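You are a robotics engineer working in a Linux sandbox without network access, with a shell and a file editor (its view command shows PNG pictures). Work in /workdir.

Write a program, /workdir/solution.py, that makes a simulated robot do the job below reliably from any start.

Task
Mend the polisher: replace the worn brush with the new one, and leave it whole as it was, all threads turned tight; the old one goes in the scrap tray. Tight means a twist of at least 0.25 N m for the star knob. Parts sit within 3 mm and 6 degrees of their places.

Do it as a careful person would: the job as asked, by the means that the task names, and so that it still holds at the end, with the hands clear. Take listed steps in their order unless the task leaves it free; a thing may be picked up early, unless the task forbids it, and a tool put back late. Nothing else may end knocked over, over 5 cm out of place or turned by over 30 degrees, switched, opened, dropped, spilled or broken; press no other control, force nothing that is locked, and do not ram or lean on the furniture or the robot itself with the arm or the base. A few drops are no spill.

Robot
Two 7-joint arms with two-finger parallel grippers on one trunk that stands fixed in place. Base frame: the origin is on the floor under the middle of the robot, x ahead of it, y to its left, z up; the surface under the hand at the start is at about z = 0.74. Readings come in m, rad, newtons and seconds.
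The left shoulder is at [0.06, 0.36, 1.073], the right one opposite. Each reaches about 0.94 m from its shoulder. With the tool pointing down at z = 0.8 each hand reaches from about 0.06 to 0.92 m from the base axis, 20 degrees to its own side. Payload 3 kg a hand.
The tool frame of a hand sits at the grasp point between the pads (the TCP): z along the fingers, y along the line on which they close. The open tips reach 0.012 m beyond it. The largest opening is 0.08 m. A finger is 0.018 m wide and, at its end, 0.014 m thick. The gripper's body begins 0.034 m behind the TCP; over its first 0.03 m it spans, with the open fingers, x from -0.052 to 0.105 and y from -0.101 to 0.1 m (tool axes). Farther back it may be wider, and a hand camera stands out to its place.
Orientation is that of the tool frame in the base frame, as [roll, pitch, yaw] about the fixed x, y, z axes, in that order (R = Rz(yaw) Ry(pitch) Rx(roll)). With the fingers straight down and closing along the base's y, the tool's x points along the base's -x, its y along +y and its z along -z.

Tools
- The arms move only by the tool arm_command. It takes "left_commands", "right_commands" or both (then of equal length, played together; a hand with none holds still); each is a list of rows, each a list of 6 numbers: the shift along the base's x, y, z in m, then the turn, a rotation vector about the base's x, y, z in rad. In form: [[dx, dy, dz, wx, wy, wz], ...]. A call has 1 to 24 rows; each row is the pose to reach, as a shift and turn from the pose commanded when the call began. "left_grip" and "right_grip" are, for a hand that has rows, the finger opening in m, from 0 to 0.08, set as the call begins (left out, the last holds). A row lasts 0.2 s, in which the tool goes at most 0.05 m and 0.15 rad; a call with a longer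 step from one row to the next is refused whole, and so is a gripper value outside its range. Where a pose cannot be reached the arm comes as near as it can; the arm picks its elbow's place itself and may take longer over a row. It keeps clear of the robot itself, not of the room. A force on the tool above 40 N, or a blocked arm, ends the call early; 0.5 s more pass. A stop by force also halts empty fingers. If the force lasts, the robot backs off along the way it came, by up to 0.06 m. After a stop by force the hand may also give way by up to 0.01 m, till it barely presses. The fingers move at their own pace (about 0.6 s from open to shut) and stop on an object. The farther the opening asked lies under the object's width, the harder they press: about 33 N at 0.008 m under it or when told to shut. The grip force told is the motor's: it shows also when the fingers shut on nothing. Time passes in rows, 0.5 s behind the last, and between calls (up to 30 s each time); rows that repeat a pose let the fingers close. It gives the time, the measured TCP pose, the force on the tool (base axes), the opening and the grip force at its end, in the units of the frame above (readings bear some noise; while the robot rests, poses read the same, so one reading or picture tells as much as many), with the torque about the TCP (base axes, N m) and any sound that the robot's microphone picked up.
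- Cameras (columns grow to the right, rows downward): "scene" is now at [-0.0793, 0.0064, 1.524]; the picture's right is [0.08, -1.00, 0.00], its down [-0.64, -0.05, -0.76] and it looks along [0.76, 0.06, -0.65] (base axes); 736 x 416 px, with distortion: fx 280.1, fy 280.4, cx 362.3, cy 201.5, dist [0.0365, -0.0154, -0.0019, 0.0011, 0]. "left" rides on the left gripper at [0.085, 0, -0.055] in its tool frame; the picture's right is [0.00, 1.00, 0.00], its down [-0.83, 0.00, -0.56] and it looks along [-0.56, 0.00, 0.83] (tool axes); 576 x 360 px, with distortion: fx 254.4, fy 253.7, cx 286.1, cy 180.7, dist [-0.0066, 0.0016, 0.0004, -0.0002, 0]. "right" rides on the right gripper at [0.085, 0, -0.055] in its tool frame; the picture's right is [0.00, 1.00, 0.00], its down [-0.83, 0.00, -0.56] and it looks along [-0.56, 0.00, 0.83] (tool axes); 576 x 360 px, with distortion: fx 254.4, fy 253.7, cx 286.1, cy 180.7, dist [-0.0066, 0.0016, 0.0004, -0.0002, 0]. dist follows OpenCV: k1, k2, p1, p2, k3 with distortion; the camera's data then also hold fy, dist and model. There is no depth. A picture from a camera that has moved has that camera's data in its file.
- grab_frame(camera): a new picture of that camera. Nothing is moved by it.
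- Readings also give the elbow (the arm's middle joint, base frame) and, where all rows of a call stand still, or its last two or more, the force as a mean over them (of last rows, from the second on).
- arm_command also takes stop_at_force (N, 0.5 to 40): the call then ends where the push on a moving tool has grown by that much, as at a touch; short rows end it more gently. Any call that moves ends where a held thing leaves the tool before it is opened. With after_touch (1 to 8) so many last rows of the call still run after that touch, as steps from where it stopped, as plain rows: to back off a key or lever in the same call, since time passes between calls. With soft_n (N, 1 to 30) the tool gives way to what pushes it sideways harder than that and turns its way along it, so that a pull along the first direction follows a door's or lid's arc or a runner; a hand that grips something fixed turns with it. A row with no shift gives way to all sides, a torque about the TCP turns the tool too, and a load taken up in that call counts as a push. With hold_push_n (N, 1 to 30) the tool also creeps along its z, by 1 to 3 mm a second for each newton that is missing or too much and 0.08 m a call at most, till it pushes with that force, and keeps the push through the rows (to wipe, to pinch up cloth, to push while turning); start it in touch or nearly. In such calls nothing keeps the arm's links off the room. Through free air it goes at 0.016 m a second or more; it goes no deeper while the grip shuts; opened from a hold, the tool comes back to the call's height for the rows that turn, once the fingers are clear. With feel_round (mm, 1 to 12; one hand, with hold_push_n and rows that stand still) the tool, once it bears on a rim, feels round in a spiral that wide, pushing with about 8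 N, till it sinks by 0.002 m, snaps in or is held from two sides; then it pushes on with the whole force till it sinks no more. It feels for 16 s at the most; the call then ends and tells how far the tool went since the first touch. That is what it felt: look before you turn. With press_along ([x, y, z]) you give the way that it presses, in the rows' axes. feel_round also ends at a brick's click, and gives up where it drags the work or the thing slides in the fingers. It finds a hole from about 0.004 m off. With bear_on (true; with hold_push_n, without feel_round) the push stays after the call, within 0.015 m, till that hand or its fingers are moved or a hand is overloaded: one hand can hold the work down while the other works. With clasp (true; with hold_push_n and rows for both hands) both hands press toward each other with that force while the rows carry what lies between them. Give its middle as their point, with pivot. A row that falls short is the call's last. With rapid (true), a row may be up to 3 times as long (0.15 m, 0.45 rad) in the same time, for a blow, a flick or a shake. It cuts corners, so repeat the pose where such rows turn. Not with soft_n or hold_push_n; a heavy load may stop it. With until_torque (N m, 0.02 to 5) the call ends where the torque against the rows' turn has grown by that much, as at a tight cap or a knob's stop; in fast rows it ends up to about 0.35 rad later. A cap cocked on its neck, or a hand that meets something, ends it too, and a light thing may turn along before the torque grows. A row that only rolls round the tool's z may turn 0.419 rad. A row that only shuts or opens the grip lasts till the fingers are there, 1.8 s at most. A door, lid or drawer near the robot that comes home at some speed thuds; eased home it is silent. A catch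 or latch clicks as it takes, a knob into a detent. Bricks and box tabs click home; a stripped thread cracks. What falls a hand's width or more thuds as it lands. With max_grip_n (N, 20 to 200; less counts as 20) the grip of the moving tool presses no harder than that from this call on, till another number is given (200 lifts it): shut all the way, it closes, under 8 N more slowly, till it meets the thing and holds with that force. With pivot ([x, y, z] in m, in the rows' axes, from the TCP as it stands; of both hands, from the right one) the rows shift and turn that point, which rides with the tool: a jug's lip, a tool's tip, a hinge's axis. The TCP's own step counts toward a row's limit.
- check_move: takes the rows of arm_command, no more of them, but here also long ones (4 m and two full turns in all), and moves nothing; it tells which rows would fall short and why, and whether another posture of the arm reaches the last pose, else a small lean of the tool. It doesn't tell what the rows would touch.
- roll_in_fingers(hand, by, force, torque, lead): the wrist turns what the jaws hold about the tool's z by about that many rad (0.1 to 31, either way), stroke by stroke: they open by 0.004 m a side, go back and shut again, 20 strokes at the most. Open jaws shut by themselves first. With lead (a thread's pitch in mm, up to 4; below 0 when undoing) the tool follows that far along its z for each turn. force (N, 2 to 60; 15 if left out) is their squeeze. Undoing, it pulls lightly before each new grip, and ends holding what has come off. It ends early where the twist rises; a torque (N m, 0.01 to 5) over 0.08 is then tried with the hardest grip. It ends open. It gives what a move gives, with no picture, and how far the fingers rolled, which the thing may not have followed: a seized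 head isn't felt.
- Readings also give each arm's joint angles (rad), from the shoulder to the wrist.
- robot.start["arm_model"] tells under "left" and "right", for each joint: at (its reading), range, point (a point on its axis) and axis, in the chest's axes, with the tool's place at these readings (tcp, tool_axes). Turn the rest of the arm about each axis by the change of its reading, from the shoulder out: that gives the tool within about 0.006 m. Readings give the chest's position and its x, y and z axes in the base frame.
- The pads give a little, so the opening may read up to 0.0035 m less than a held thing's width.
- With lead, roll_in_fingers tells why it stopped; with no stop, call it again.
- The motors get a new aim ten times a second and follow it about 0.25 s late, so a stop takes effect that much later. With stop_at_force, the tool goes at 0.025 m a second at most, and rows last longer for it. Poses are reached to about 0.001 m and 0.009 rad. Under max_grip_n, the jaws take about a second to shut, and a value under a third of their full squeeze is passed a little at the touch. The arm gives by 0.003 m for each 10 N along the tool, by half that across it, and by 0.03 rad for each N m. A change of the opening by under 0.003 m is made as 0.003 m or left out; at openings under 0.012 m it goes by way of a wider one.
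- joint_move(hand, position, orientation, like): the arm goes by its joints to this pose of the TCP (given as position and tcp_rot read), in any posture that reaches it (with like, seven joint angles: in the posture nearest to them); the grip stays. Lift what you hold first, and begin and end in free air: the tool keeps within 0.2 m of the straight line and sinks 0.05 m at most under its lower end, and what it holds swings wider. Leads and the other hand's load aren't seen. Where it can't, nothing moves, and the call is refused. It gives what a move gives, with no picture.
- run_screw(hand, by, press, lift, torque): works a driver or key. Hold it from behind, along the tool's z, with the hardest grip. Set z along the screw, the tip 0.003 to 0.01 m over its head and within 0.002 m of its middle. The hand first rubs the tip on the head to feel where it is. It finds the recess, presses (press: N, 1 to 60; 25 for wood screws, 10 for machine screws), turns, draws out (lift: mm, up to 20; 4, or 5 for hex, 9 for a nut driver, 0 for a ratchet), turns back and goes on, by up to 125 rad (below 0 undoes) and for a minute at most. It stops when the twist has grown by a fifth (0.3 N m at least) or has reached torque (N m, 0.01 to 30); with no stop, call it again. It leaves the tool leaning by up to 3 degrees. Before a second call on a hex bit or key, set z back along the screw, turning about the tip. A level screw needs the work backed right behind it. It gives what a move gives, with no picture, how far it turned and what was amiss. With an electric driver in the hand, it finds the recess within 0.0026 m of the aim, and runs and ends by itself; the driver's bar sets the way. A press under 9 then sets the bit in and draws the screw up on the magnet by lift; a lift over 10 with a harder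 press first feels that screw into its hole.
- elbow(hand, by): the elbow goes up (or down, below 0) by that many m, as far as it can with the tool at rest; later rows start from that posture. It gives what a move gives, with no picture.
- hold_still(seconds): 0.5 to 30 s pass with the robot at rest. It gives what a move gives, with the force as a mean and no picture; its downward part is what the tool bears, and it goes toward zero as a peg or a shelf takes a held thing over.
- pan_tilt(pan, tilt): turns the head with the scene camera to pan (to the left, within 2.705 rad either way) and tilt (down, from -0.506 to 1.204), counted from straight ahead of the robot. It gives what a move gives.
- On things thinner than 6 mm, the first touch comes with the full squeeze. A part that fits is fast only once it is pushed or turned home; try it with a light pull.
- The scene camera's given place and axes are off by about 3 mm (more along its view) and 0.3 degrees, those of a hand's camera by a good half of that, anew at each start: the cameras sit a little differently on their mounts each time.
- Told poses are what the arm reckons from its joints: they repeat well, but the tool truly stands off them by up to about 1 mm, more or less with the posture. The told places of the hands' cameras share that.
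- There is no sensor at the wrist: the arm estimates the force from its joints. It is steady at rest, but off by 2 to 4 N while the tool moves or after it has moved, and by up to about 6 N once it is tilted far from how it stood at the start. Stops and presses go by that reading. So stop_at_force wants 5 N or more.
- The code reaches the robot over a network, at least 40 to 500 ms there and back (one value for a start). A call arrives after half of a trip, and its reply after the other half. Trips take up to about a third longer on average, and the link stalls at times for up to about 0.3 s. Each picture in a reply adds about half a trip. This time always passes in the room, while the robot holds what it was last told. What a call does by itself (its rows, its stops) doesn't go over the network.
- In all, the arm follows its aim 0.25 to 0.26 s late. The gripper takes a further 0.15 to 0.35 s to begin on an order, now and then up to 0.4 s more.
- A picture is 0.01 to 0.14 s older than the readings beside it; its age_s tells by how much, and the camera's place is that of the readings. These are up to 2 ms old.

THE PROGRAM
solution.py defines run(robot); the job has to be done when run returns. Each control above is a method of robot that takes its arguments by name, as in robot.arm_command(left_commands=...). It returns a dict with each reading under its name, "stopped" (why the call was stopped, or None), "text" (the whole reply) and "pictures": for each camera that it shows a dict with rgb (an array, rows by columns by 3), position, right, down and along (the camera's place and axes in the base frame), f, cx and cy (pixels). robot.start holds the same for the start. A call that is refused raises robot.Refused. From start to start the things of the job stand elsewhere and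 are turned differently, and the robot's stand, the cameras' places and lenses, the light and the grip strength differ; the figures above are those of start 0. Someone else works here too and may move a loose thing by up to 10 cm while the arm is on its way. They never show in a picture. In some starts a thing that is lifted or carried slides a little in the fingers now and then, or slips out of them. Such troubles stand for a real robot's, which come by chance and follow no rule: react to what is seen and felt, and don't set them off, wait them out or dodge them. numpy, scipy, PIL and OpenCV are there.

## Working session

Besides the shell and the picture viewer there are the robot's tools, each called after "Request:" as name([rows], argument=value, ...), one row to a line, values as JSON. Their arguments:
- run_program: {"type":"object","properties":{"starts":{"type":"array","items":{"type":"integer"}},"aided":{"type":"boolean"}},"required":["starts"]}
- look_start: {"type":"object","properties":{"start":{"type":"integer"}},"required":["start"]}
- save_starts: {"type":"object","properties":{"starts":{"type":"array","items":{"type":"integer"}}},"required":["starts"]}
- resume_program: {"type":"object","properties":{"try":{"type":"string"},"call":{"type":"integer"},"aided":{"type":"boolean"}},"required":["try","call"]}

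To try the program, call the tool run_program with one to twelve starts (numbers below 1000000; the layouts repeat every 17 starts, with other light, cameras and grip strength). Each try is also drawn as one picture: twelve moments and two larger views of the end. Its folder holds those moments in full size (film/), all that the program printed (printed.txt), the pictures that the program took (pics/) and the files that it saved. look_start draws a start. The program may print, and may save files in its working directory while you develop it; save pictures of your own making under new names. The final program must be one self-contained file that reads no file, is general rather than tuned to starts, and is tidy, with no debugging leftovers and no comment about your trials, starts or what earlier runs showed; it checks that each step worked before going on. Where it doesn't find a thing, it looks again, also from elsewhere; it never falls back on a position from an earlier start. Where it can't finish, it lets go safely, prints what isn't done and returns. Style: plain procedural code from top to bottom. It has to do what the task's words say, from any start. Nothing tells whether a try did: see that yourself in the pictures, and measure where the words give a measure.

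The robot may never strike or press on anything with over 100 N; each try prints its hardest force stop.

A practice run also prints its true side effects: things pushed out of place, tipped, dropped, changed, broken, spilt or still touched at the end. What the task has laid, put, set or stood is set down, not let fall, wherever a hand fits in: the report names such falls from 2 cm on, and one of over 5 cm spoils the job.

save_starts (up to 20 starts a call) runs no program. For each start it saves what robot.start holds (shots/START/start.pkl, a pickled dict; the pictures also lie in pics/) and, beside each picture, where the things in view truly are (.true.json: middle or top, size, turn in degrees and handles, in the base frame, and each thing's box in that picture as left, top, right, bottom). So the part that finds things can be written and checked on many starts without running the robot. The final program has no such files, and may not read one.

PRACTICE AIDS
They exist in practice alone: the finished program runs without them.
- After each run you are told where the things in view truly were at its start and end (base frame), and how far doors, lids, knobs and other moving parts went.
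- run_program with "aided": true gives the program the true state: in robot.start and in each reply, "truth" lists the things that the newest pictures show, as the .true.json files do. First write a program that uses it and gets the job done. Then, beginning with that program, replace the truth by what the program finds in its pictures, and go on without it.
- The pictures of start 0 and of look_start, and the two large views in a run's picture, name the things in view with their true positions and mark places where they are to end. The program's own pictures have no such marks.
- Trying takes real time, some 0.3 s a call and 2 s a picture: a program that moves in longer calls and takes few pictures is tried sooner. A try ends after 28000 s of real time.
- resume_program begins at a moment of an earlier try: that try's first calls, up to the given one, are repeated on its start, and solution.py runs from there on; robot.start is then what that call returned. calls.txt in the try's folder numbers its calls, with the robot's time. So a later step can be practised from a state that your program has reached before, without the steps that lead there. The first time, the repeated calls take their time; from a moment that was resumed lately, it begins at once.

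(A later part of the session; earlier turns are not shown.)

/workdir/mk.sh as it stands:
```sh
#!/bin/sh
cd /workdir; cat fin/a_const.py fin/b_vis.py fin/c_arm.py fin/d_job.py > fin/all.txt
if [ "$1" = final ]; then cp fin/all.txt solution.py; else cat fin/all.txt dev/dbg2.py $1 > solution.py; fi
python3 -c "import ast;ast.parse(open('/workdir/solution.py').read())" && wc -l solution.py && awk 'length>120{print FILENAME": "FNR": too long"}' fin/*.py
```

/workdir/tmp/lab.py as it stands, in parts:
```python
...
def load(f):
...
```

```bash
cd /workdir; cat tmp/mkres.py; cat tmp/sum.sh; grep -n "" runs/019_start216/calls.txt | sed -n 78,100p; ls runs/019_start216 | grep pkl | sed -n 14,22p; grep -l "roll_in_fingers" dev/*.py; grep -n "roll_in_fingers" dev/*.py | cut -c1-200
```

```text
# mkres.py pkl "python lines for the body of run" -> dev/res.py ; prints the call number
import sys,pickle,base64,zlib,re,os
d=pickle.load(open(sys.argv[1],'rb')); ARM=pickle.load(open('/workdir/shots/0/start.pkl','rb'))['arm_model']
n=d['now']; arm=n.get('arm_model',ARM)
blob=base64.b64encode(zlib.compress(pickle.dumps((d['state'],arm,{k:v for k,v in n.items() if k!='truth'})))).decode()
open('/workdir/dev/res.py','w').write(f'''
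import base64, zlib
def run(robot):
    state, arm, was = pickle.loads(zlib.decompress(base64.b64decode("{blob}")))
    for x, v in zip((lying, turned, stack, held, mounts, room), state): x.update(v)
    now.update(was); note(robot.start); now["arm_model"] = arm
    if "margin" not in room: room["margin"] = np.full(len(room["free"]), 0.3)
    try:
'''+''.join('        '+l+'\n' for l in sys.argv[2].split('\n'))+'''    except Exception as e: log(traceback.format_exc()); print('CRASH', repr(e)[:200])
''')
for l in open(os.path.dirname(sys.argv[1])+'/calls.txt'):
    m=l.split()
    if len(m)>3 and m[0].isdigit() and abs(float(m[1])-n['t'])<1.0: print(l.strip())
#!/bin/sh
# sum.sh rundir...
for d in "$@"; do echo "== $d"; grep -v ' look ' $d/log.txt | grep -E 'polisher at|hang|!!|guard 12 touch|rolled|text|mount|outline|take_off|put_on|turn_over|locate|two views|Error|Trace' | sed -e 's/ true tilt 0//' -e 's/ F \[[^]]*\]//' -e 's/polisher at .* err/P/' | cut -c1-130 | awk '{$1=$1};1' | awk '/guard 12/{n++; next} {if(n){printf " pokes %d |", n; n=0}; if ($2=="P"||$2=="hang") {$1=""; printf "%s |", $0} else printf "\n%s |", $0} END{print ""}'; done
78:78 163.5 s arm_command
79:79 165.2 s arm_command
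80:80 167.3 s joint_move
81:81 167.8 s grab_frame
82:82 172.0 s joint_move
83:83 172.4 s grab_frame
84:84 174.2 s arm_command
85:85 176.5 s arm_command
86:86 177.6 s arm_command
87:87 180.6 s arm_command
88:88 182.8 s arm_command
89:89 186.4 s arm_command
90:90 188.6 s arm_command
91:91 191.8 s arm_command
92:92 198.2 s joint_move
93:93 198.7 s grab_frame
94:94 200.4 s arm_command
95:95 202.7 s arm_command
96:96 203.9 s arm_command
97:97 206.2 s arm_command
98:98 208.2 s arm_command
99:99 211.6 s arm_command
100:100 213.4 s arm_command
014_right_calibrate.pkl
015_left_-straddle-see_on_spindle-see.pkl
016_left_locate.pkl
017_left_-straddle-see_on_spindle-see.pkl
018_left_-straddle-see_on_spindle-see.pkl
019_left_set_down-see.pkl
020_left_-straddle-see_on_spindle-see.pkl
021_left_set_down-see.pkl
022_left_-straddle-see_on_spindle-see.pkl
dev/e2.py
dev/e4.py
dev/e6.py
dev/e8.py
dev/e2.py:18:        r=upd(robot.roll_in_fingers(hand='right',by=-6.28,lead=-1.5)); brief('roll',r,'right'); print(r.keys())
dev/e4.py:9:        r=upd(robot.roll_in_fingers(hand='right',by=-31,lead=-1.5)); brief('roll',r,'right')
dev/e6.py:50:    r=upd(robot.roll_in_fingers(hand=h,by=15,lead=1.5,torque=0.4)); brief('roll',r,h); tr(robot,h,['star knob'])
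dev/e8.py:129:        note(robot.roll_in_fingers(hand=h, by=15, lead=1.5, torque=0.4)); say('tighten', h, K)
```

```bash
cd /workdir; python3 tmp/mkres.py runs/019_start216/017_left_-straddle-see_on_spindle-see.pkl "hand='left'
def st(tag):
    log(tag, _pose(hand), now[hand+'_moment'], now[hand+'_grasp_force'], '\n      K', truth(KNOB), '\n      P', {k:v for k,v in (truth(MOTOR) or {}).items() if k!='box'})
look(robot, hand); st('start')
for i in range(12):
    try: roll(robot, hand, -0.4)
    except Failed as e: log(e)
    look(robot, hand); st(i)"; ./mk.sh dev/res.py
```

```text
82 172.0 s joint_move
83 172.4 s grab_frame
1085 solution.py
```

Request:
resume_program(try="runs/019_start216", call=88, aided=true)

```text
start 216: the program ran to its end; ended at 207 s after 25 calls; force stops 0; side effects: shine knob is still touched; picture: runs/020_start216/film.png
truly, at the start (base frame, m): upright shoe polisher middle [0.691, 0.164, 0.851], turned -95.0 degrees; new brush middle [0.695, -0.012, 0.763], turned 9.0 degrees; wool buff middle [0.691, 0.164, 0.909], turned -95.0 degrees; brass collar middle [0.691, 0.164, 0.941], turned -95.0 degrees; star knob middle [0.691, 0.164, 0.961], turned -95.0 degrees; worn brush middle [0.691, 0.164, 0.863], turned -95.0 degrees; shine scrap top [0.73, -0.248, 0.744], turned -120.0 degrees
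truly, at the end (base frame, m): upright shoe polisher middle [0.712, 0.152, 0.857], turned -71.0 degrees; new brush middle [0.695, -0.012, 0.763], turned 9.0 degrees; wool buff middle [0.717, 0.154, 0.914], turned -72.0 degrees; brass collar middle [0.719, 0.155, 0.946], turned -72.0 degrees; star knob middle [0.722, 0.156, 0.975], turned 16.0 degrees; worn brush middle [0.713, 0.153, 0.868], turned -71.0 degrees; shine scrap top [0.73, -0.248, 0.744], turned -120.0 degrees; leaflet middle [0.95, 0.334, 0.873], turned -95.0 degrees
```

```bash
cd /workdir; grep -v " look " runs/020_start216/log.txt | cut -c1-260
```

```text
 182.8  start [0.692, 0.1632, 0.9779] F [-1.2, -1.6, 2.7] op 0.0387 [0.01, 0.01, -0.15] 37.8 
      K {'name': 'star knob', 'centre': [0.692, 0.163, 0.97], 'size': [0.04, 0.04, 0.023], 'yaw': 53.0, 'tilt': 0, 'foot_top_z': [0.959, 0.982]} 
      P {'name': 'upright shoe polisher', 'centre': [0.692, 0.163, 0.851], 'size': [0.15, 0.14, 0.223], 'yaw': -95.0, 'tilt': 0, 'foot_top_z': [0.74, 0.963]}
 184.6  0 [0.6921, 0.1635, 0.9773] F [-1.0, 2.2, 0.7] op 0.0384 [-0.04, -0.16, -0.21] 36.8 
      K {'name': 'star knob', 'centre': [0.691, 0.163, 0.97], 'size': [0.04, 0.04, 0.023], 'yaw': 54.0, 'tilt': 0, 'foot_top_z': [0.959, 0.982]} 
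      P {'name': 'upright shoe polisher', 'centre': [0.691, 0.163, 0.851], 'size': [0.15, 0.14, 0.223], 'yaw': -95.0, 'tilt': 0, 'foot_top_z': [0.74, 0.963]}
 187.2  1 [0.6922, 0.1638, 0.977] F [-1.5, 3.0, 2.6] op 0.039 [-0.04, -0.07, -0.41] 37.7 
      K {'name': 'star knob', 'centre': [0.691, 0.163, 0.97], 'size': [0.04, 0.04, 0.023], 'yaw': 55.0, 'tilt': 0, 'foot_top_z': [0.959, 0.982]} 
      P {'name': 'upright shoe polisher', 'centre': [0.691, 0.163, 0.851], 'size': [0.15, 0.14, 0.223], 'yaw': -94.0, 'tilt': 0, 'foot_top_z': [0.74, 0.963]}
 188.9  2 [0.6915, 0.1635, 0.9767] F [0.8, 1.0, 1.3] op 0.039 [0.16, -0.09, -0.79] 37.1 
      K {'name': 'star knob', 'centre': [0.69, 0.162, 0.97], 'size': [0.04, 0.04, 0.023], 'yaw': 57.0, 'tilt': 0, 'foot_top_z': [0.959, 0.982]} 
      P {'name': 'upright shoe polisher', 'centre': [0.69, 0.162, 0.851], 'size': [0.15, 0.14, 0.223], 'yaw': -92.0, 'tilt': 0, 'foot_top_z': [0.74, 0.963]}
 191.0  3 [0.6908, 0.163, 0.9769] F [-2.8, -0.9, 1.8] op 0.0384 [0.12, -0.15, -0.77] 38.4 
      K {'name': 'star knob', 'centre': [0.69, 0.159, 0.97], 'size': [0.04, 0.04, 0.023], 'yaw': 59.0, 'tilt': 0, 'foot_top_z': [0.959, 0.982]} 
      P {'name': 'upright shoe polisher', 'centre': [0.69, 0.159, 0.851], 'size': [0.15, 0.14, 0.223], 'yaw': -90.0, 'tilt': 0, 'foot_top_z': [0.74, 0.963]}
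 192.8  4 [0.6909, 0.162, 0.9766] F [-4.0, 0.4, 0.2] op 0.039 [-0.14, -0.03, -0.43] 38.2 
      K {'name': 'star knob', 'centre': [0.692, 0.153, 0.97], 'size': [0.04, 0.04, 0.023], 'yaw': 69.0, 'tilt': 0, 'foot_top_z': [0.959, 0.982]} 
      P {'name': 'upright shoe polisher', 'centre': [0.692, 0.153, 0.851], 'size': [0.15, 0.14, 0.223], 'yaw': -80.0, 'tilt': 0, 'foot_top_z': [0.74, 0.963]}
 194.8  5 [0.6904, 0.1609, 0.9763] F [-6.5, -4.5, 0.5] op 0.0381 [0.35, -0.32, -0.55] 38.8 
      K {'name': 'star knob', 'centre': [0.697, 0.149, 0.971], 'size': [0.04, 0.04, 0.023], 'yaw': 77.0, 'tilt': 0, 'foot_top_z': [0.959, 0.982]} 
      P {'name': 'upright shoe polisher', 'centre': [0.697, 0.149, 0.852], 'size': [0.15, 0.14, 0.223], 'yaw': -72.0, 'tilt': 0, 'foot_top_z': [0.74, 0.963]}
 197.1   !! checked Failed('stopped in row 1 (left hand): the held thing left the tool; the commanded pose is now the measured one')
 197.1  stopped in row 1 (left hand): the held thing left the tool; the commanded pose is now the measured one
 197.1  6 [0.6887, 0.1667, 0.9791] F [-7.6, 0.9, 2.4] op 0.0 [0.46, -0.23, -0.37] 26.0 
      K {'name': 'star knob', 'centre': [0.708, 0.145, 0.973], 'size': [0.04, 0.04, 0.023], 'yaw': 33.0, 'tilt': 2, 'foot_top_z': [0.961, 0.985]} 
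      P {'name': 'upright shoe polisher', 'centre': [0.705, 0.147, 0.854], 'size': [0.15, 0.14, 0.223], 'yaw': -71.0, 'tilt': 2, 'foot_top_z': [0.74, 0.969]}
 198.9  7 [0.6882, 0.166, 0.9803] F [-10.2, 3.3, 3.7] op 0.0 [0.25, -0.33, -0.21] 25.7 
      K {'name': 'star knob', 'centre': [0.712, 0.146, 0.974], 'size': [0.04, 0.04, 0.023], 'yaw': 33.0, 'tilt': 3, 'foot_top_z': [0.961, 0.987]} 
      P {'name': 'upright shoe polisher', 'centre': [0.707, 0.147, 0.855], 'size': [0.15, 0.14, 0.223], 'yaw': -71.0, 'tilt': 3, 'foot_top_z': [0.739, 0.972]}
 200.7  8 [0.6888, 0.1656, 0.9809] F [-9.7, 0.1, 3.6] op 0.0 [-0.03, -0.09, -0.3] 26.5 
      K {'name': 'star knob', 'centre': [0.719, 0.155, 0.974], 'size': [0.04, 0.04, 0.023], 'yaw': 52.0, 'tilt': 4, 'foot_top_z': [0.961, 0.988]} 
      P {'name': 'upright shoe polisher', 'centre': [0.71, 0.152, 0.856], 'size': [0.15, 0.14, 0.223], 'yaw': -71.0, 'tilt': 4, 'foot_top_z': [0.739, 0.972]}
 202.5  9 [0.6886, 0.1636, 0.9819] F [-6.9, -3.6, 7.0] op 0.0 [-0.08, -0.24, -0.21] 26.0 
      K {'name': 'star knob', 'centre': [0.722, 0.156, 0.975], 'size': [0.04, 0.04, 0.023], 'yaw': 47.0, 'tilt': 5, 'foot_top_z': [0.961, 0.989]} 
      P {'name': 'upright shoe polisher', 'centre': [0.712, 0.152, 0.857], 'size': [0.15, 0.14, 0.223], 'yaw': -71.0, 'tilt': 5, 'foot_top_z': [0.739, 0.974]}
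 204.4  10 [0.689, 0.1647, 0.9816] F [-7.5, -2.3, 5.1] op 0.0 [0.31, -0.39, -0.28] 26.2 
      K {'name': 'star knob', 'centre': [0.723, 0.156, 0.975], 'size': [0.04, 0.04, 0.023], 'yaw': 27.0, 'tilt': 6, 'foot_top_z': [0.962, 0.989]} 
      P {'name': 'upright shoe polisher', 'centre': [0.713, 0.152, 0.857], 'size': [0.15, 0.14, 0.223], 'yaw': -71.0, 'tilt': 6, 'foot_top_z': [0.739, 0.975]}
 206.2  11 [0.6895, 0.1641, 0.9822] F [-9.0, -4.1, 5.7] op 0.0 [0.13, -0.33, -0.22] 26.1 
      K {'name': 'star knob', 'centre': [0.722, 0.156, 0.975], 'size': [0.04, 0.04, 0.023], 'yaw': 16.0, 'tilt': 5, 'foot_top_z': [0.961, 0.988]} 
      P {'name': 'upright shoe polisher', 'centre': [0.712, 0.152, 0.857], 'size': [0.15, 0.14, 0.223], 'yaw': -71.0, 'tilt': 5, 'foot_top_z': [0.739, 0.974]}
```

```bash
cd /workdir; cat > tmp/t28.py <<'E'
import sys,glob,pickle,os
for d in sys.argv[1:]:
    last=None; out=[]
    for f in sorted(glob.glob(d+'/*.pkl')):
        try: n=pickle.load(open(f,'rb'))['now']
        except Exception: continue
        for t in n.get('truth',[]):
            if t['name']=='upright shoe polisher':
                v=(t['centre'][0],t['centre'][1],t['yaw'])
                if last is None or abs(v[0]-last[0])>0.0015 or abs(v[1]-last[1])>0.0015 or abs(v[2]-last[2])>1.5:
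                    out.append('%s@%d %s'%(os.path.basename(f)[:3],n['t'],v)); last=v
    print(os.path.basename(d),' | '.join(out))
E
python3 tmp/t28.py runs/013* runs/014* runs/018* runs/019*
```

```text
013_start104 001@4 (0.595, -0.016, -121.0)
013_start108 001@4 (0.791, 0.119, -145.0) | 016@140 (0.791, 0.117, -143.0) | 050@549 (0.793, 0.12, -146.0)
013_start109 001@3 (0.765, 0.002, -86.0) | 016@158 (0.766, 0.004, -84.0) | 045@533 (0.765, 0.004, -88.0)
013_start114 001@3 (0.691, 0.164, -95.0)
013_start117 001@3 (0.774, -0.163, -39.0) | 045@504 (0.774, -0.165, -42.0)
013_start12 001@4 (0.691, 0.164, -95.0)
014_start0 001@3 (0.716, -0.001, -71.0)
014_start105 001@3 (0.718, 0.094, -71.0)
014_start121 001@3 (0.595, -0.016, -121.0)
014_start123 001@4 (0.74, 0.002, -65.0)
014_start124 001@4 (0.71, -0.161, -82.0)
014_start7 001@4 (0.765, 0.002, -86.0) | 016@162 (0.763, -0.001, -84.0)
018_start200 001@3 (0.621, 0.088, -75.0)
018_start201 001@3 (0.738, -0.112, -114.0)
018_start202 001@3 (0.774, -0.163, -39.0)
018_start203 001@4 (0.717, -0.187, -61.0)
018_start204 001@5 (0.716, -0.001, -71.0)
018_start205 001@4 (0.669, -0.052, -92.0)
018_start208 001@4 (0.74, 0.002, -65.0)
018_start209 001@3 (0.71, -0.161, -82.0)
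018_start212 001@3 (0.714, -0.037, -122.0)
018_start213 001@5 (0.679, -0.032, -60.0)
018_start214 001@3 (0.676, -0.038, -99.0)
018_start215 001@3 (0.62, 0.013, -135.0)
019_start208 001@4 (0.74, 0.002, -65.0)
019_start216 001@4 (0.691, 0.164, -95.0) | 018@198 (0.706, 0.159, -70.0)
019_start217 001@4 (0.621, 0.088, -75.0)
019_start218 001@3 (0.738, -0.112, -114.0) | 018@180 (0.721, -0.101, -82.0) | 021@244 (0.714, -0.073, -31.0) | 022@264 (0.705, -0.086, -8.0)
019_start219 001@3 (0.774, -0.163, -39.0) | 018@157 (0.771, -0.143, -14.0) | 021@206 (0.771, -0.159, 10.0)
019_start220 001@3 (0.717, -0.187, -61.0)
019_start221 001@4 (0.716, -0.001, -71.0) | 016@146 (0.737, 0.005, -49.0) | 019@196 (0.642, -0.181, -64.0)
019_start222 001@4 (0.669, -0.052, -92.0)
```

```bash
cd /workdir; python3 tmp/mkres.py runs/019_start216/017_left_-straddle-see_on_spindle-see.pkl "hand='left'
def st(tag):
    look(robot, hand); k=truth(KNOB); p=truth(MOTOR)
    log(tag, _pose(hand), now[hand+'_moment'], 'K', k['centre'], k['yaw'], 'P', p['centre'], p['yaw'], p['tilt'])
st('start')
for f in (8,12,16):
    tcp=tool_pose(hand)[0]
    r=glide(robot, hand, tcp + 0.012 * UP, step=0.002, stop_at_force=f); st('pull %d %s'%(f,r))
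    if not r: break
    glide(robot, hand, tcp)
"; ./mk.sh dev/res.py
```

```text
82 172.0 s joint_move
83 172.4 s grab_frame
1088 solution.py
```

Request:
resume_program(try="runs/019_start216", call=88, aided=true)

```text
start 216: the program ran to its end; ended at 191 s after 6 calls; force stops 0; side effects: shine knob is still touched; picture: runs/021_start216/film.png
truly, at the start (base frame, m): upright shoe polisher middle [0.691, 0.164, 0.851], turned -95.0 degrees; new brush middle [0.695, -0.012, 0.763], turned 9.0 degrees; wool buff middle [0.691, 0.164, 0.909], turned -95.0 degrees; brass collar middle [0.691, 0.164, 0.941], turned -95.0 degrees; star knob middle [0.691, 0.164, 0.961], turned -95.0 degrees; worn brush middle [0.691, 0.164, 0.863], turned -95.0 degrees; shine scrap top [0.73, -0.248, 0.744], turned -120.0 degrees
truly, at the end (base frame, m): upright shoe polisher middle [0.692, 0.163, 0.851], turned -95.0 degrees; new brush middle [0.695, -0.012, 0.763], turned 9.0 degrees; wool buff middle [0.692, 0.163, 0.909], turned -95.0 degrees; brass collar middle [0.692, 0.163, 0.941], turned -95.0 degrees; star knob middle [0.691, 0.163, 0.983], turned 53.0 degrees; worn brush middle [0.692, 0.163, 0.863], turned -95.0 degrees; shine scrap top [0.73, -0.248, 0.744], turned -120.0 degrees; leaflet middle [0.95, 0.334, 0.873], turned -95.0 degrees
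```

```bash
cd /workdir; grep -v " look " runs/021_start216/log.txt | cut -c1-260; for d in runs/014_start0 runs/014_start105 runs/014_start121 runs/018_start204 runs/018_start212; do echo == $d; grep -E "!!|take_off|guard 8" $d/log.txt | cut -c1-160; done
```

```text
 182.8  start [0.692, 0.1632, 0.9779] F [-1.2, -1.6, 2.7] op 0.0387 [0.01, 0.01, -0.15] K [0.692, 0.163, 0.97] 53.0 P [0.692, 0.163, 0.851] -95.0 0
 185.2  guard 8 touch [0.692, 0.1632, 0.9779] F [0.2, -3.0, 1.9] op 0.0387 aim [0.692, 0.1632, 0.9899]
 185.2  pull 8 True [0.692, 0.1632, 0.9779] F [0.2, -3.0, 1.9] op 0.0387 [0.21, 0.0, -0.11] K [0.692, 0.163, 0.97] 53.0 P [0.692, 0.163, 0.851] -95.0 0
 189.9  guard 12 free [0.6918, 0.1629, 0.9902] F [0.1, -1.5, -1.4] op 0.0387 aim [0.692, 0.1632, 0.9899]
 189.9  pull 12 False [0.6918, 0.1629, 0.9902] F [0.1, -1.5, -1.4] op 0.0387 [0.18, -0.03, -0.18] K [0.691, 0.163, 0.983] 53.0 P [0.692, 0.163, 0.851] -95.0 0
== runs/014_start0
  44.9   take_off ['star knob']
 130.9    guard 8 touch [0.7169, -0.0022, 0.9766] F [-2.2, -0.9, -0.2] op 0.0394 aim [0.7169, -0.0022, 0.9846]
 143.5    guard 8 free [0.7169, -0.0009, 0.9848] F [-0.3, -0.4, -1.8] op 0.0384 aim [0.7171, -0.0015, 0.9855]
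 163.3   take_off ['brass collar']
 201.6   take_off ['wool buff']
 242.6   take_off ['worn brush']
 347.8      !! checked Failed('the wool buff slipped from the fingers')
 503.4    guard 8 touch [0.7161, -0.0009, 0.9754] F [-3.7, -1.0, 0.3] op 0.0382 aim [0.7161, -0.0009, 0.9834]
== runs/014_start105
  33.4   take_off ['star knob']
 118.0    guard 8 touch [0.7184, 0.0936, 0.9774] F [0.8, -0.3, 0.4] op 0.0392 aim [0.7184, 0.0937, 0.9853]
 129.2    guard 8 free [0.7183, 0.0936, 0.9858] F [-1.0, 0.4, -0.4] op 0.0382 aim [0.7189, 0.0938, 0.987]
 146.5   take_off ['brass collar']
 174.0   take_off ['wool buff']
 188.6      !! checked Failed('the wool buff slipped from the fingers')
 193.9   take_off ['wool buff']
 226.8   take_off ['worn brush']
 287.5       !! checked Failed('the new brush slipped from the fingers')
 443.2    guard 8 touch [0.7187, 0.0934, 0.976] F [-0.8, -0.1, -0.6] op 0.039 aim [0.7187, 0.0934, 0.984]
== runs/014_start121
  40.9   take_off ['star knob']
 126.9    guard 8 touch [0.595, -0.0163, 0.9773] F [-0.9, -1.4, 1.5] op 0.0393 aim [0.595, -0.0163, 0.9853]
 139.2    guard 8 free [0.5953, -0.0157, 0.9857] F [0.8, 2.3, -0.8] op 0.0384 aim [0.5951, -0.0159, 0.9859]
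 157.8   take_off ['brass collar']
 191.6   take_off ['wool buff']
 210.4      !! checked Failed('the wool buff slipped from the fingers')
 215.6   take_off ['wool buff']
 249.8   take_off ['worn brush']
 271.1      !! checked Failed('the worn brush slipped from the fingers')
 277.2   take_off ['worn brush']
 452.0      !! checked Failed('the star knob slipped from the fingers')
 487.6     guard 8 free [0.2642, 0.2176, 0.758] F [-0.1, -1.0, 0.2] op 0.06 aim [0.2636, 0.2176, 0.758]
 503.9      !! glide Failed('the right hand fell short')
 504.9    !! glide Failed('the right hand fell short')
 505.9    !! glide Failed('the right hand fell short')
 506.8    !! glide Failed('the right hand fell short')
 507.8    !! glide Failed('the right hand fell short')
 508.8    !! glide Failed('the right hand fell short')
 509.8    !! glide Failed('the right hand fell short')
 510.8    !! glide Failed('the right hand fell short')
 511.8    !! glide Failed('the right hand fell short')
 512.8     !! glide Failed('the right hand fell short')
 513.8    !! glide Failed('the right hand fell short')
 514.8    !! glide Failed('the right hand fell short')
== runs/018_start204
  40.0   take_off ['star knob']
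 119.8    guard 8 touch [0.7158, -0.0004, 0.9774] F [-1.8, -2.6, -2.2] op 0.0391 aim [0.7158, -0.0004, 0.9854]
 132.1    guard 8 free [0.7157, 0.0004, 0.985] F [-0.5, -1.4, -0.4] op 0.0384 aim [0.716, 0.0, 0.9858]
 150.8   take_off ['brass collar']
 183.8   take_off ['wool buff']
 216.9   take_off ['worn brush']
 314.2      !! checked Failed('the wool buff slipped from the fingers')
 451.1    guard 8 touch [0.7163, -0.0006, 0.9755] F [-0.7, -2.7, 0.2] op 0.0391 aim [0.7163, -0.0006, 0.9835]
== runs/018_start212
  34.2   take_off ['star knob']
 116.3    guard 8 touch [0.7134, -0.0366, 0.9769] F [-1.0, -0.2, 0.5] op 0.0384 aim [0.7134, -0.0366, 0.9849]
 127.5    guard 8 free [0.7147, -0.0367, 0.9853] F [-0.3, 0.9, -1.0] op 0.0393 aim [0.7136, -0.0365, 0.9855]
 146.2   take_off ['brass collar']
 178.3   take_off ['wool buff']
 195.4      !! checked Failed('the wool buff slipped from the fingers')
 201.3   take_off ['wool buff']
 230.9   take_off ['worn brush']
 287.0      !! checked Failed('the new brush slipped from the fingers')
 412.5      !! checked Failed('the star knob slipped from the fingers')
 445.4     guard 8 free [0.6011, -0.1789, 0.7581] F [0.6, 1.5, 1.4] op 0.0597 aim [0.6001, -0.1791, 0.758]
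 448.4       !! checked Failed('the star knob slipped from the fingers')
 488.9     guard 8 free [0.6013, -0.1816, 0.7583] F [0.4, 1.5, 1.3] op 0.0597 aim [0.6017, -0.1816, 0.758]
 522.5     guard 8 free [0.6111, -0.1856, 0.7583] F [-0.6, 2.7, 0.2] op 0.06 aim [0.6105, -0.1858, 0.758]
 553.4      !! checked Failed('the star knob slipped from the fingers')
 564.5      !! go Failed('no hand can reach the place')
 564.5      !! go Failed('no hand can reach the place')
 564.5      !! go Failed('no hand can reach the place')
 564.5      !! go Failed('no hand can reach the place')
 564.5      !! go Failed('no hand can reach the place')
 564.5      !! go Failed('no hand can reach the place')
 564.5      !! go Failed('no hand can reach the place')
```

```bash
cd /workdir; python3 tmp/mkres.py runs/019_start216/017_left_-straddle-see_on_spindle-see.pkl "hand='left'
def st(tag):
    look(robot, hand); k=truth(KNOB); p=truth(MOTOR)
    log(tag, _pose(hand), now[hand+'_moment'], 'K', k['centre'], k['yaw'], 'P', p['centre'], p['yaw'], p['tilt'])
st('start')
roll(robot, hand, 0, -0.002); st('up')
for i in range(4):
    roll(robot, hand, -0.3); st(i)
tcp=tool_pose(hand)[0]
r=glide(robot, hand, tcp + 0.012 * UP, step=0.002, stop_at_force=8); st('pull %s'%(r))
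"; ./mk.sh dev/res.py
```

```text
82 172.0 s joint_move
83 172.4 s grab_frame
1088 solution.py
```

Request:
resume_program(try="runs/019_start216", call=88, aided=true)

```text
start 216: the program ran to its end; ended at 196 s after 13 calls; force stops 0; side effects: shine knob is still touched; picture: runs/022_start216/film.png
truly, at the start (base frame, m): upright shoe polisher middle [0.691, 0.164, 0.851], turned -95.0 degrees; new brush middle [0.695, -0.012, 0.763], turned 9.0 degrees; wool buff middle [0.691, 0.164, 0.909], turned -95.0 degrees; brass collar middle [0.691, 0.164, 0.941], turned -95.0 degrees; star knob middle [0.691, 0.164, 0.961], turned -95.0 degrees; worn brush middle [0.691, 0.164, 0.863], turned -95.0 degrees; shine scrap top [0.73, -0.248, 0.744], turned -120.0 degrees
truly, at the end (base frame, m): upright shoe polisher middle [0.692, 0.163, 0.851], turned -95.0 degrees; new brush middle [0.695, -0.012, 0.763], turned 9.0 degrees; wool buff middle [0.692, 0.163, 0.909], turned -95.0 degrees; brass collar middle [0.692, 0.163, 0.941], turned -95.0 degrees; star knob middle [0.692, 0.162, 0.984], turned 122.0 degrees; worn brush middle [0.692, 0.163, 0.863], turned -95.0 degrees; shine scrap top [0.73, -0.248, 0.744], turned -120.0 degrees; leaflet middle [0.95, 0.334, 0.873], turned -95.0 degrees
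```

```bash
cd /workdir; grep -v " look " runs/022_start216/log.txt | cut -c1-260; python3 tmp/mkres.py runs/019_start221/015_right_-straddle-see_on_spindle-see.pkl "hand='right'
def st(tag):
    pic=look(robot, hand); k=truth(KNOB); p=truth(MOTOR)
    log(tag, _pose(hand), now[hand+'_moment'], np.round(tool_pose(hand)[1][:2,2],3), 'K', k['centre'], k['yaw'], 'P', p['centre'], p['yaw'], p['tilt'])
    if tag=='open': log('fit', np.round(fit_rims(pic, stacked(), at(lying[MOTOR], TABLE), 0.01 * np.eye(3)[:2], pic['blind']),4))
st('start')
for i in range(5):
    set_grip(robot, hand, OPEN)
    roll(robot, hand, room_to_roll(hand, 1)); st('open')
    grasp(robot, hand, KNOB); st('grasp')
    angle = -room_to_roll(hand, -1)
    roll(robot, hand, angle, angle*LEAD); stack[KNOB]-=angle*LEAD; st('rolled')
"; ./mk.sh dev/res.py
```

```text
 182.8  start [0.692, 0.1632, 0.9779] F [-1.2, -1.6, 2.7] op 0.0387 [0.01, 0.01, -0.15] K [0.692, 0.163, 0.97] 53.0 P [0.692, 0.163, 0.851] -95.0 0
 184.6  up [0.692, 0.1632, 0.9779] F [-0.5, -2.1, -2.1] op 0.0387 [0.0, -0.02, -0.15] K [0.692, 0.163, 0.97] 53.0 P [0.692, 0.163, 0.851] -95.0 0
 186.6  0 [0.6923, 0.1634, 0.9791] F [-0.9, -0.9, 2.0] op 0.0387 [-0.04, -0.04, -0.18] K [0.692, 0.163, 0.972] 70.0 P [0.692, 0.163, 0.851] -95.0 0
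 188.3  1 [0.6923, 0.1633, 0.9799] F [-0.4, -2.4, 0.2] op 0.0387 [0.16, -0.17, -0.25] K [0.692, 0.163, 0.972] 87.0 P [0.692, 0.163, 0.851] -95.0 0
 190.2  2 [0.6923, 0.1634, 0.9797] F [0.5, 0.7, -0.7] op 0.0387 [0.09, 0.01, -0.12] K [0.692, 0.163, 0.972] 105.0 P [0.692, 0.163, 0.851] -95.0 0
 192.2  3 [0.692, 0.1632, 0.979] F [-1.1, -0.6, -1.4] op 0.0387 [0.2, -0.33, -0.27] K [0.692, 0.163, 0.971] 122.0 P [0.692, 0.163, 0.851] -95.0 0
 195.5  guard 8 free [0.6921, 0.1629, 0.9915] F [-1.1, -2.3, -1.2] op 0.0387 aim [0.692, 0.1632, 0.991]
 195.5  pull False [0.6921, 0.1629, 0.9915] F [-1.1, -2.3, -1.2] op 0.0387 [0.38, -0.18, -0.2] K [0.692, 0.162, 0.984] 122.0 P [0.692, 0.163, 0.851] -95.0 0
32 40.6 s joint_move
33 40.8 s grab_frame
1090 solution.py
```

Request:
resume_program(try="runs/019_start221", call=35, aided=true)

```text
start 221: the program ran to its end; ended at 93 s after 36 calls; force stops 0; side effects: shine knob is still touched; picture: runs/023_start221/film.png
truly, at the start (base frame, m): upright shoe polisher middle [0.716, -0.001, 0.851], turned -71.0 degrees; new brush middle [0.731, 0.28, 0.763], turned 139.0 degrees; wool buff middle [0.716, -0.001, 0.909], turned -71.0 degrees; brass collar middle [0.716, -0.001, 0.941], turned -71.0 degrees; star knob middle [0.716, -0.001, 0.961], turned -71.0 degrees; worn brush middle [0.716, -0.001, 0.863], turned -71.0 degrees; shine scrap top [0.838, -0.29, 0.744], turned -67.0 degrees
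truly, at the end (base frame, m): upright shoe polisher middle [0.718, -0.001, 0.852], turned -70.0 degrees; new brush middle [0.731, 0.28, 0.763], turned 139.0 degrees; wool buff middle [0.718, -0.001, 0.909], turned -70.0 degrees; brass collar middle [0.717, -0.001, 0.941], turned -70.0 degrees; star knob middle [0.717, -0.002, 0.967], turned 131.0 degrees; worn brush middle [0.718, -0.001, 0.863], turned -70.0 degrees; shine scrap top [0.838, -0.29, 0.744], turned -67.0 degrees; scrap tray middle [0.838, -0.29, 0.755], turned -67.0 degrees
```

```bash
cd /workdir; grep -v " look \|grasped" runs/023_start221/log.txt | cut -c1-260
```

```text
  44.5  start [0.7161, -0.0001, 0.969] F [0.5, 0.8, 1.7] op 0.06 [-0.03, 0.02, 0.07] [-0.     0.001] K [0.716, -0.001, 0.961] -71.0 P [0.716, -0.001, 0.851] -71.0 0
  47.3  open [0.7164, -0.0002, 0.9692] F [1.9, 1.1, 1.7] op 0.06 [-0.2, 0.2, 0.09] [-0.005  0.002] K [0.716, -0.001, 0.961] -71.0 P [0.716, -0.001, 0.851] -71.0 0
  47.3  fit [ 0.7166 -0.0013  0.74  ]
  49.6  grasp [0.7157, -0.0001, 0.9687] F [-2.8, -2.0, 0.8] op 0.0384 [-0.14, 0.23, 0.06] [0.001 0.001] K [0.716, -0.001, 0.961] -71.0 P [0.716, -0.001, 0.851] -71.0 0
  52.9  rolled [0.7169, -0.0004, 0.9697] F [4.2, 2.0, -0.6] op 0.0384 [-0.23, 0.07, 0.11] [ 0.008 -0.   ] K [0.716, -0.001, 0.963] -168.0 P [0.716, -0.001, 0.851] -71.0 0
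  58.5  open [0.7162, -0.0, 0.9692] F [1.8, 1.0, 1.7] op 0.0604 [-0.11, 0.17, 0.12] [ 0.004 -0.006] K [0.716, -0.001, 0.963] -167.0 P [0.716, -0.001, 0.851] -71.0 0
  58.5  fit [ 0.7166 -0.001   0.74  ]
  60.7  grasp [0.7158, -0.0003, 0.9693] F [-1.7, -2.4, 1.3] op 0.0391 [-0.06, 0.25, 0.03] [ 0.005 -0.007] K [0.716, -0.001, 0.963] -167.0 P [0.716, -0.001, 0.851] -71.0 0
  63.9  rolled [0.7169, -0.0006, 0.9702] F [-3.3, -3.2, 1.5] op 0.0391 [0.28, 0.01, 0.09] [0.005 0.001] K [0.716, -0.001, 0.964] 89.0 P [0.716, -0.001, 0.851] -71.0 0
  68.2  open [0.7161, 0.0001, 0.9708] F [-1.3, 1.4, 1.7] op 0.06 [-0.1, -0.1, 0.06] [ 0.01  -0.003] K [0.716, -0.001, 0.964] 89.0 P [0.716, -0.001, 0.851] -71.0 0
  68.2  fit [ 0.7168 -0.0012  0.74  ]
  70.3  grasp [0.7158, -0.0001, 0.971] F [-3.4, -2.7, 2.0] op 0.0384 [0.06, -0.2, 0.01] [ 0.01  -0.003] K [0.716, -0.001, 0.964] 88.0 P [0.716, -0.001, 0.851] -71.0 0
  73.4  rolled [0.7168, -0.0003, 0.9722] F [0.7, -0.7, 0.4] op 0.0384 [-0.07, -0.21, 0.08] [0.011 0.001] K [0.716, -0.001, 0.965] -18.0 P [0.716, -0.001, 0.851] -71.0 0
  77.8  open [0.7171, 0.0003, 0.9713] F [-0.1, -0.9, -0.2] op 0.0602 [0.03, -0.07, 0.05] [ 0.015 -0.002] K [0.716, -0.001, 0.965] -18.0 P [0.716, -0.001, 0.851] -71.0 0
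  77.8  fit [ 0.7171 -0.0013  0.74  ]
  80.0  grasp [0.7157, 0.0001, 0.9714] F [-3.5, -1.5, 0.6] op 0.0391 [-0.02, -0.08, 0.07] [ 0.016 -0.003] K [0.716, -0.001, 0.965] -18.0 P [0.716, -0.001, 0.851] -71.0 0
  83.1  rolled [0.7175, -0.0006, 0.9724] F [3.2, -3.6, -1.2] op 0.0391 [0.69, 0.29, -0.06] [0.019 0.005] K [0.717, -0.001, 0.966] -123.0 P [0.717, -0.001, 0.851] -71.0 0
  87.5  open [0.7167, 0.0001, 0.973] F [0.0, 0.9, 0.7] op 0.0602 [-0.1, 0.03, -0.06] [ 0.018 -0.005] K [0.717, -0.001, 0.966] -123.0 P [0.717, -0.001, 0.851] -71.0 0
  87.5  fit [ 0.7174 -0.0013  0.74  ]
  90.0  grasp [0.7158, 0.0003, 0.9729] F [-3.1, -0.1, 1.8] op 0.0382 [-0.06, 0.02, -0.03] [ 0.017 -0.008] K [0.717, -0.001, 0.966] -124.0 P [0.717, -0.001, 0.851] -71.0 0
  93.1  rolled [0.7185, -0.0008, 0.9744] F [6.8, 1.4, 0.4] op 0.0382 [0.14, -0.05, 0.02] [ 0.019 -0.001] K [0.717, -0.001, 0.967] 131.0 P [0.718, -0.001, 0.852] -70.0 0
```

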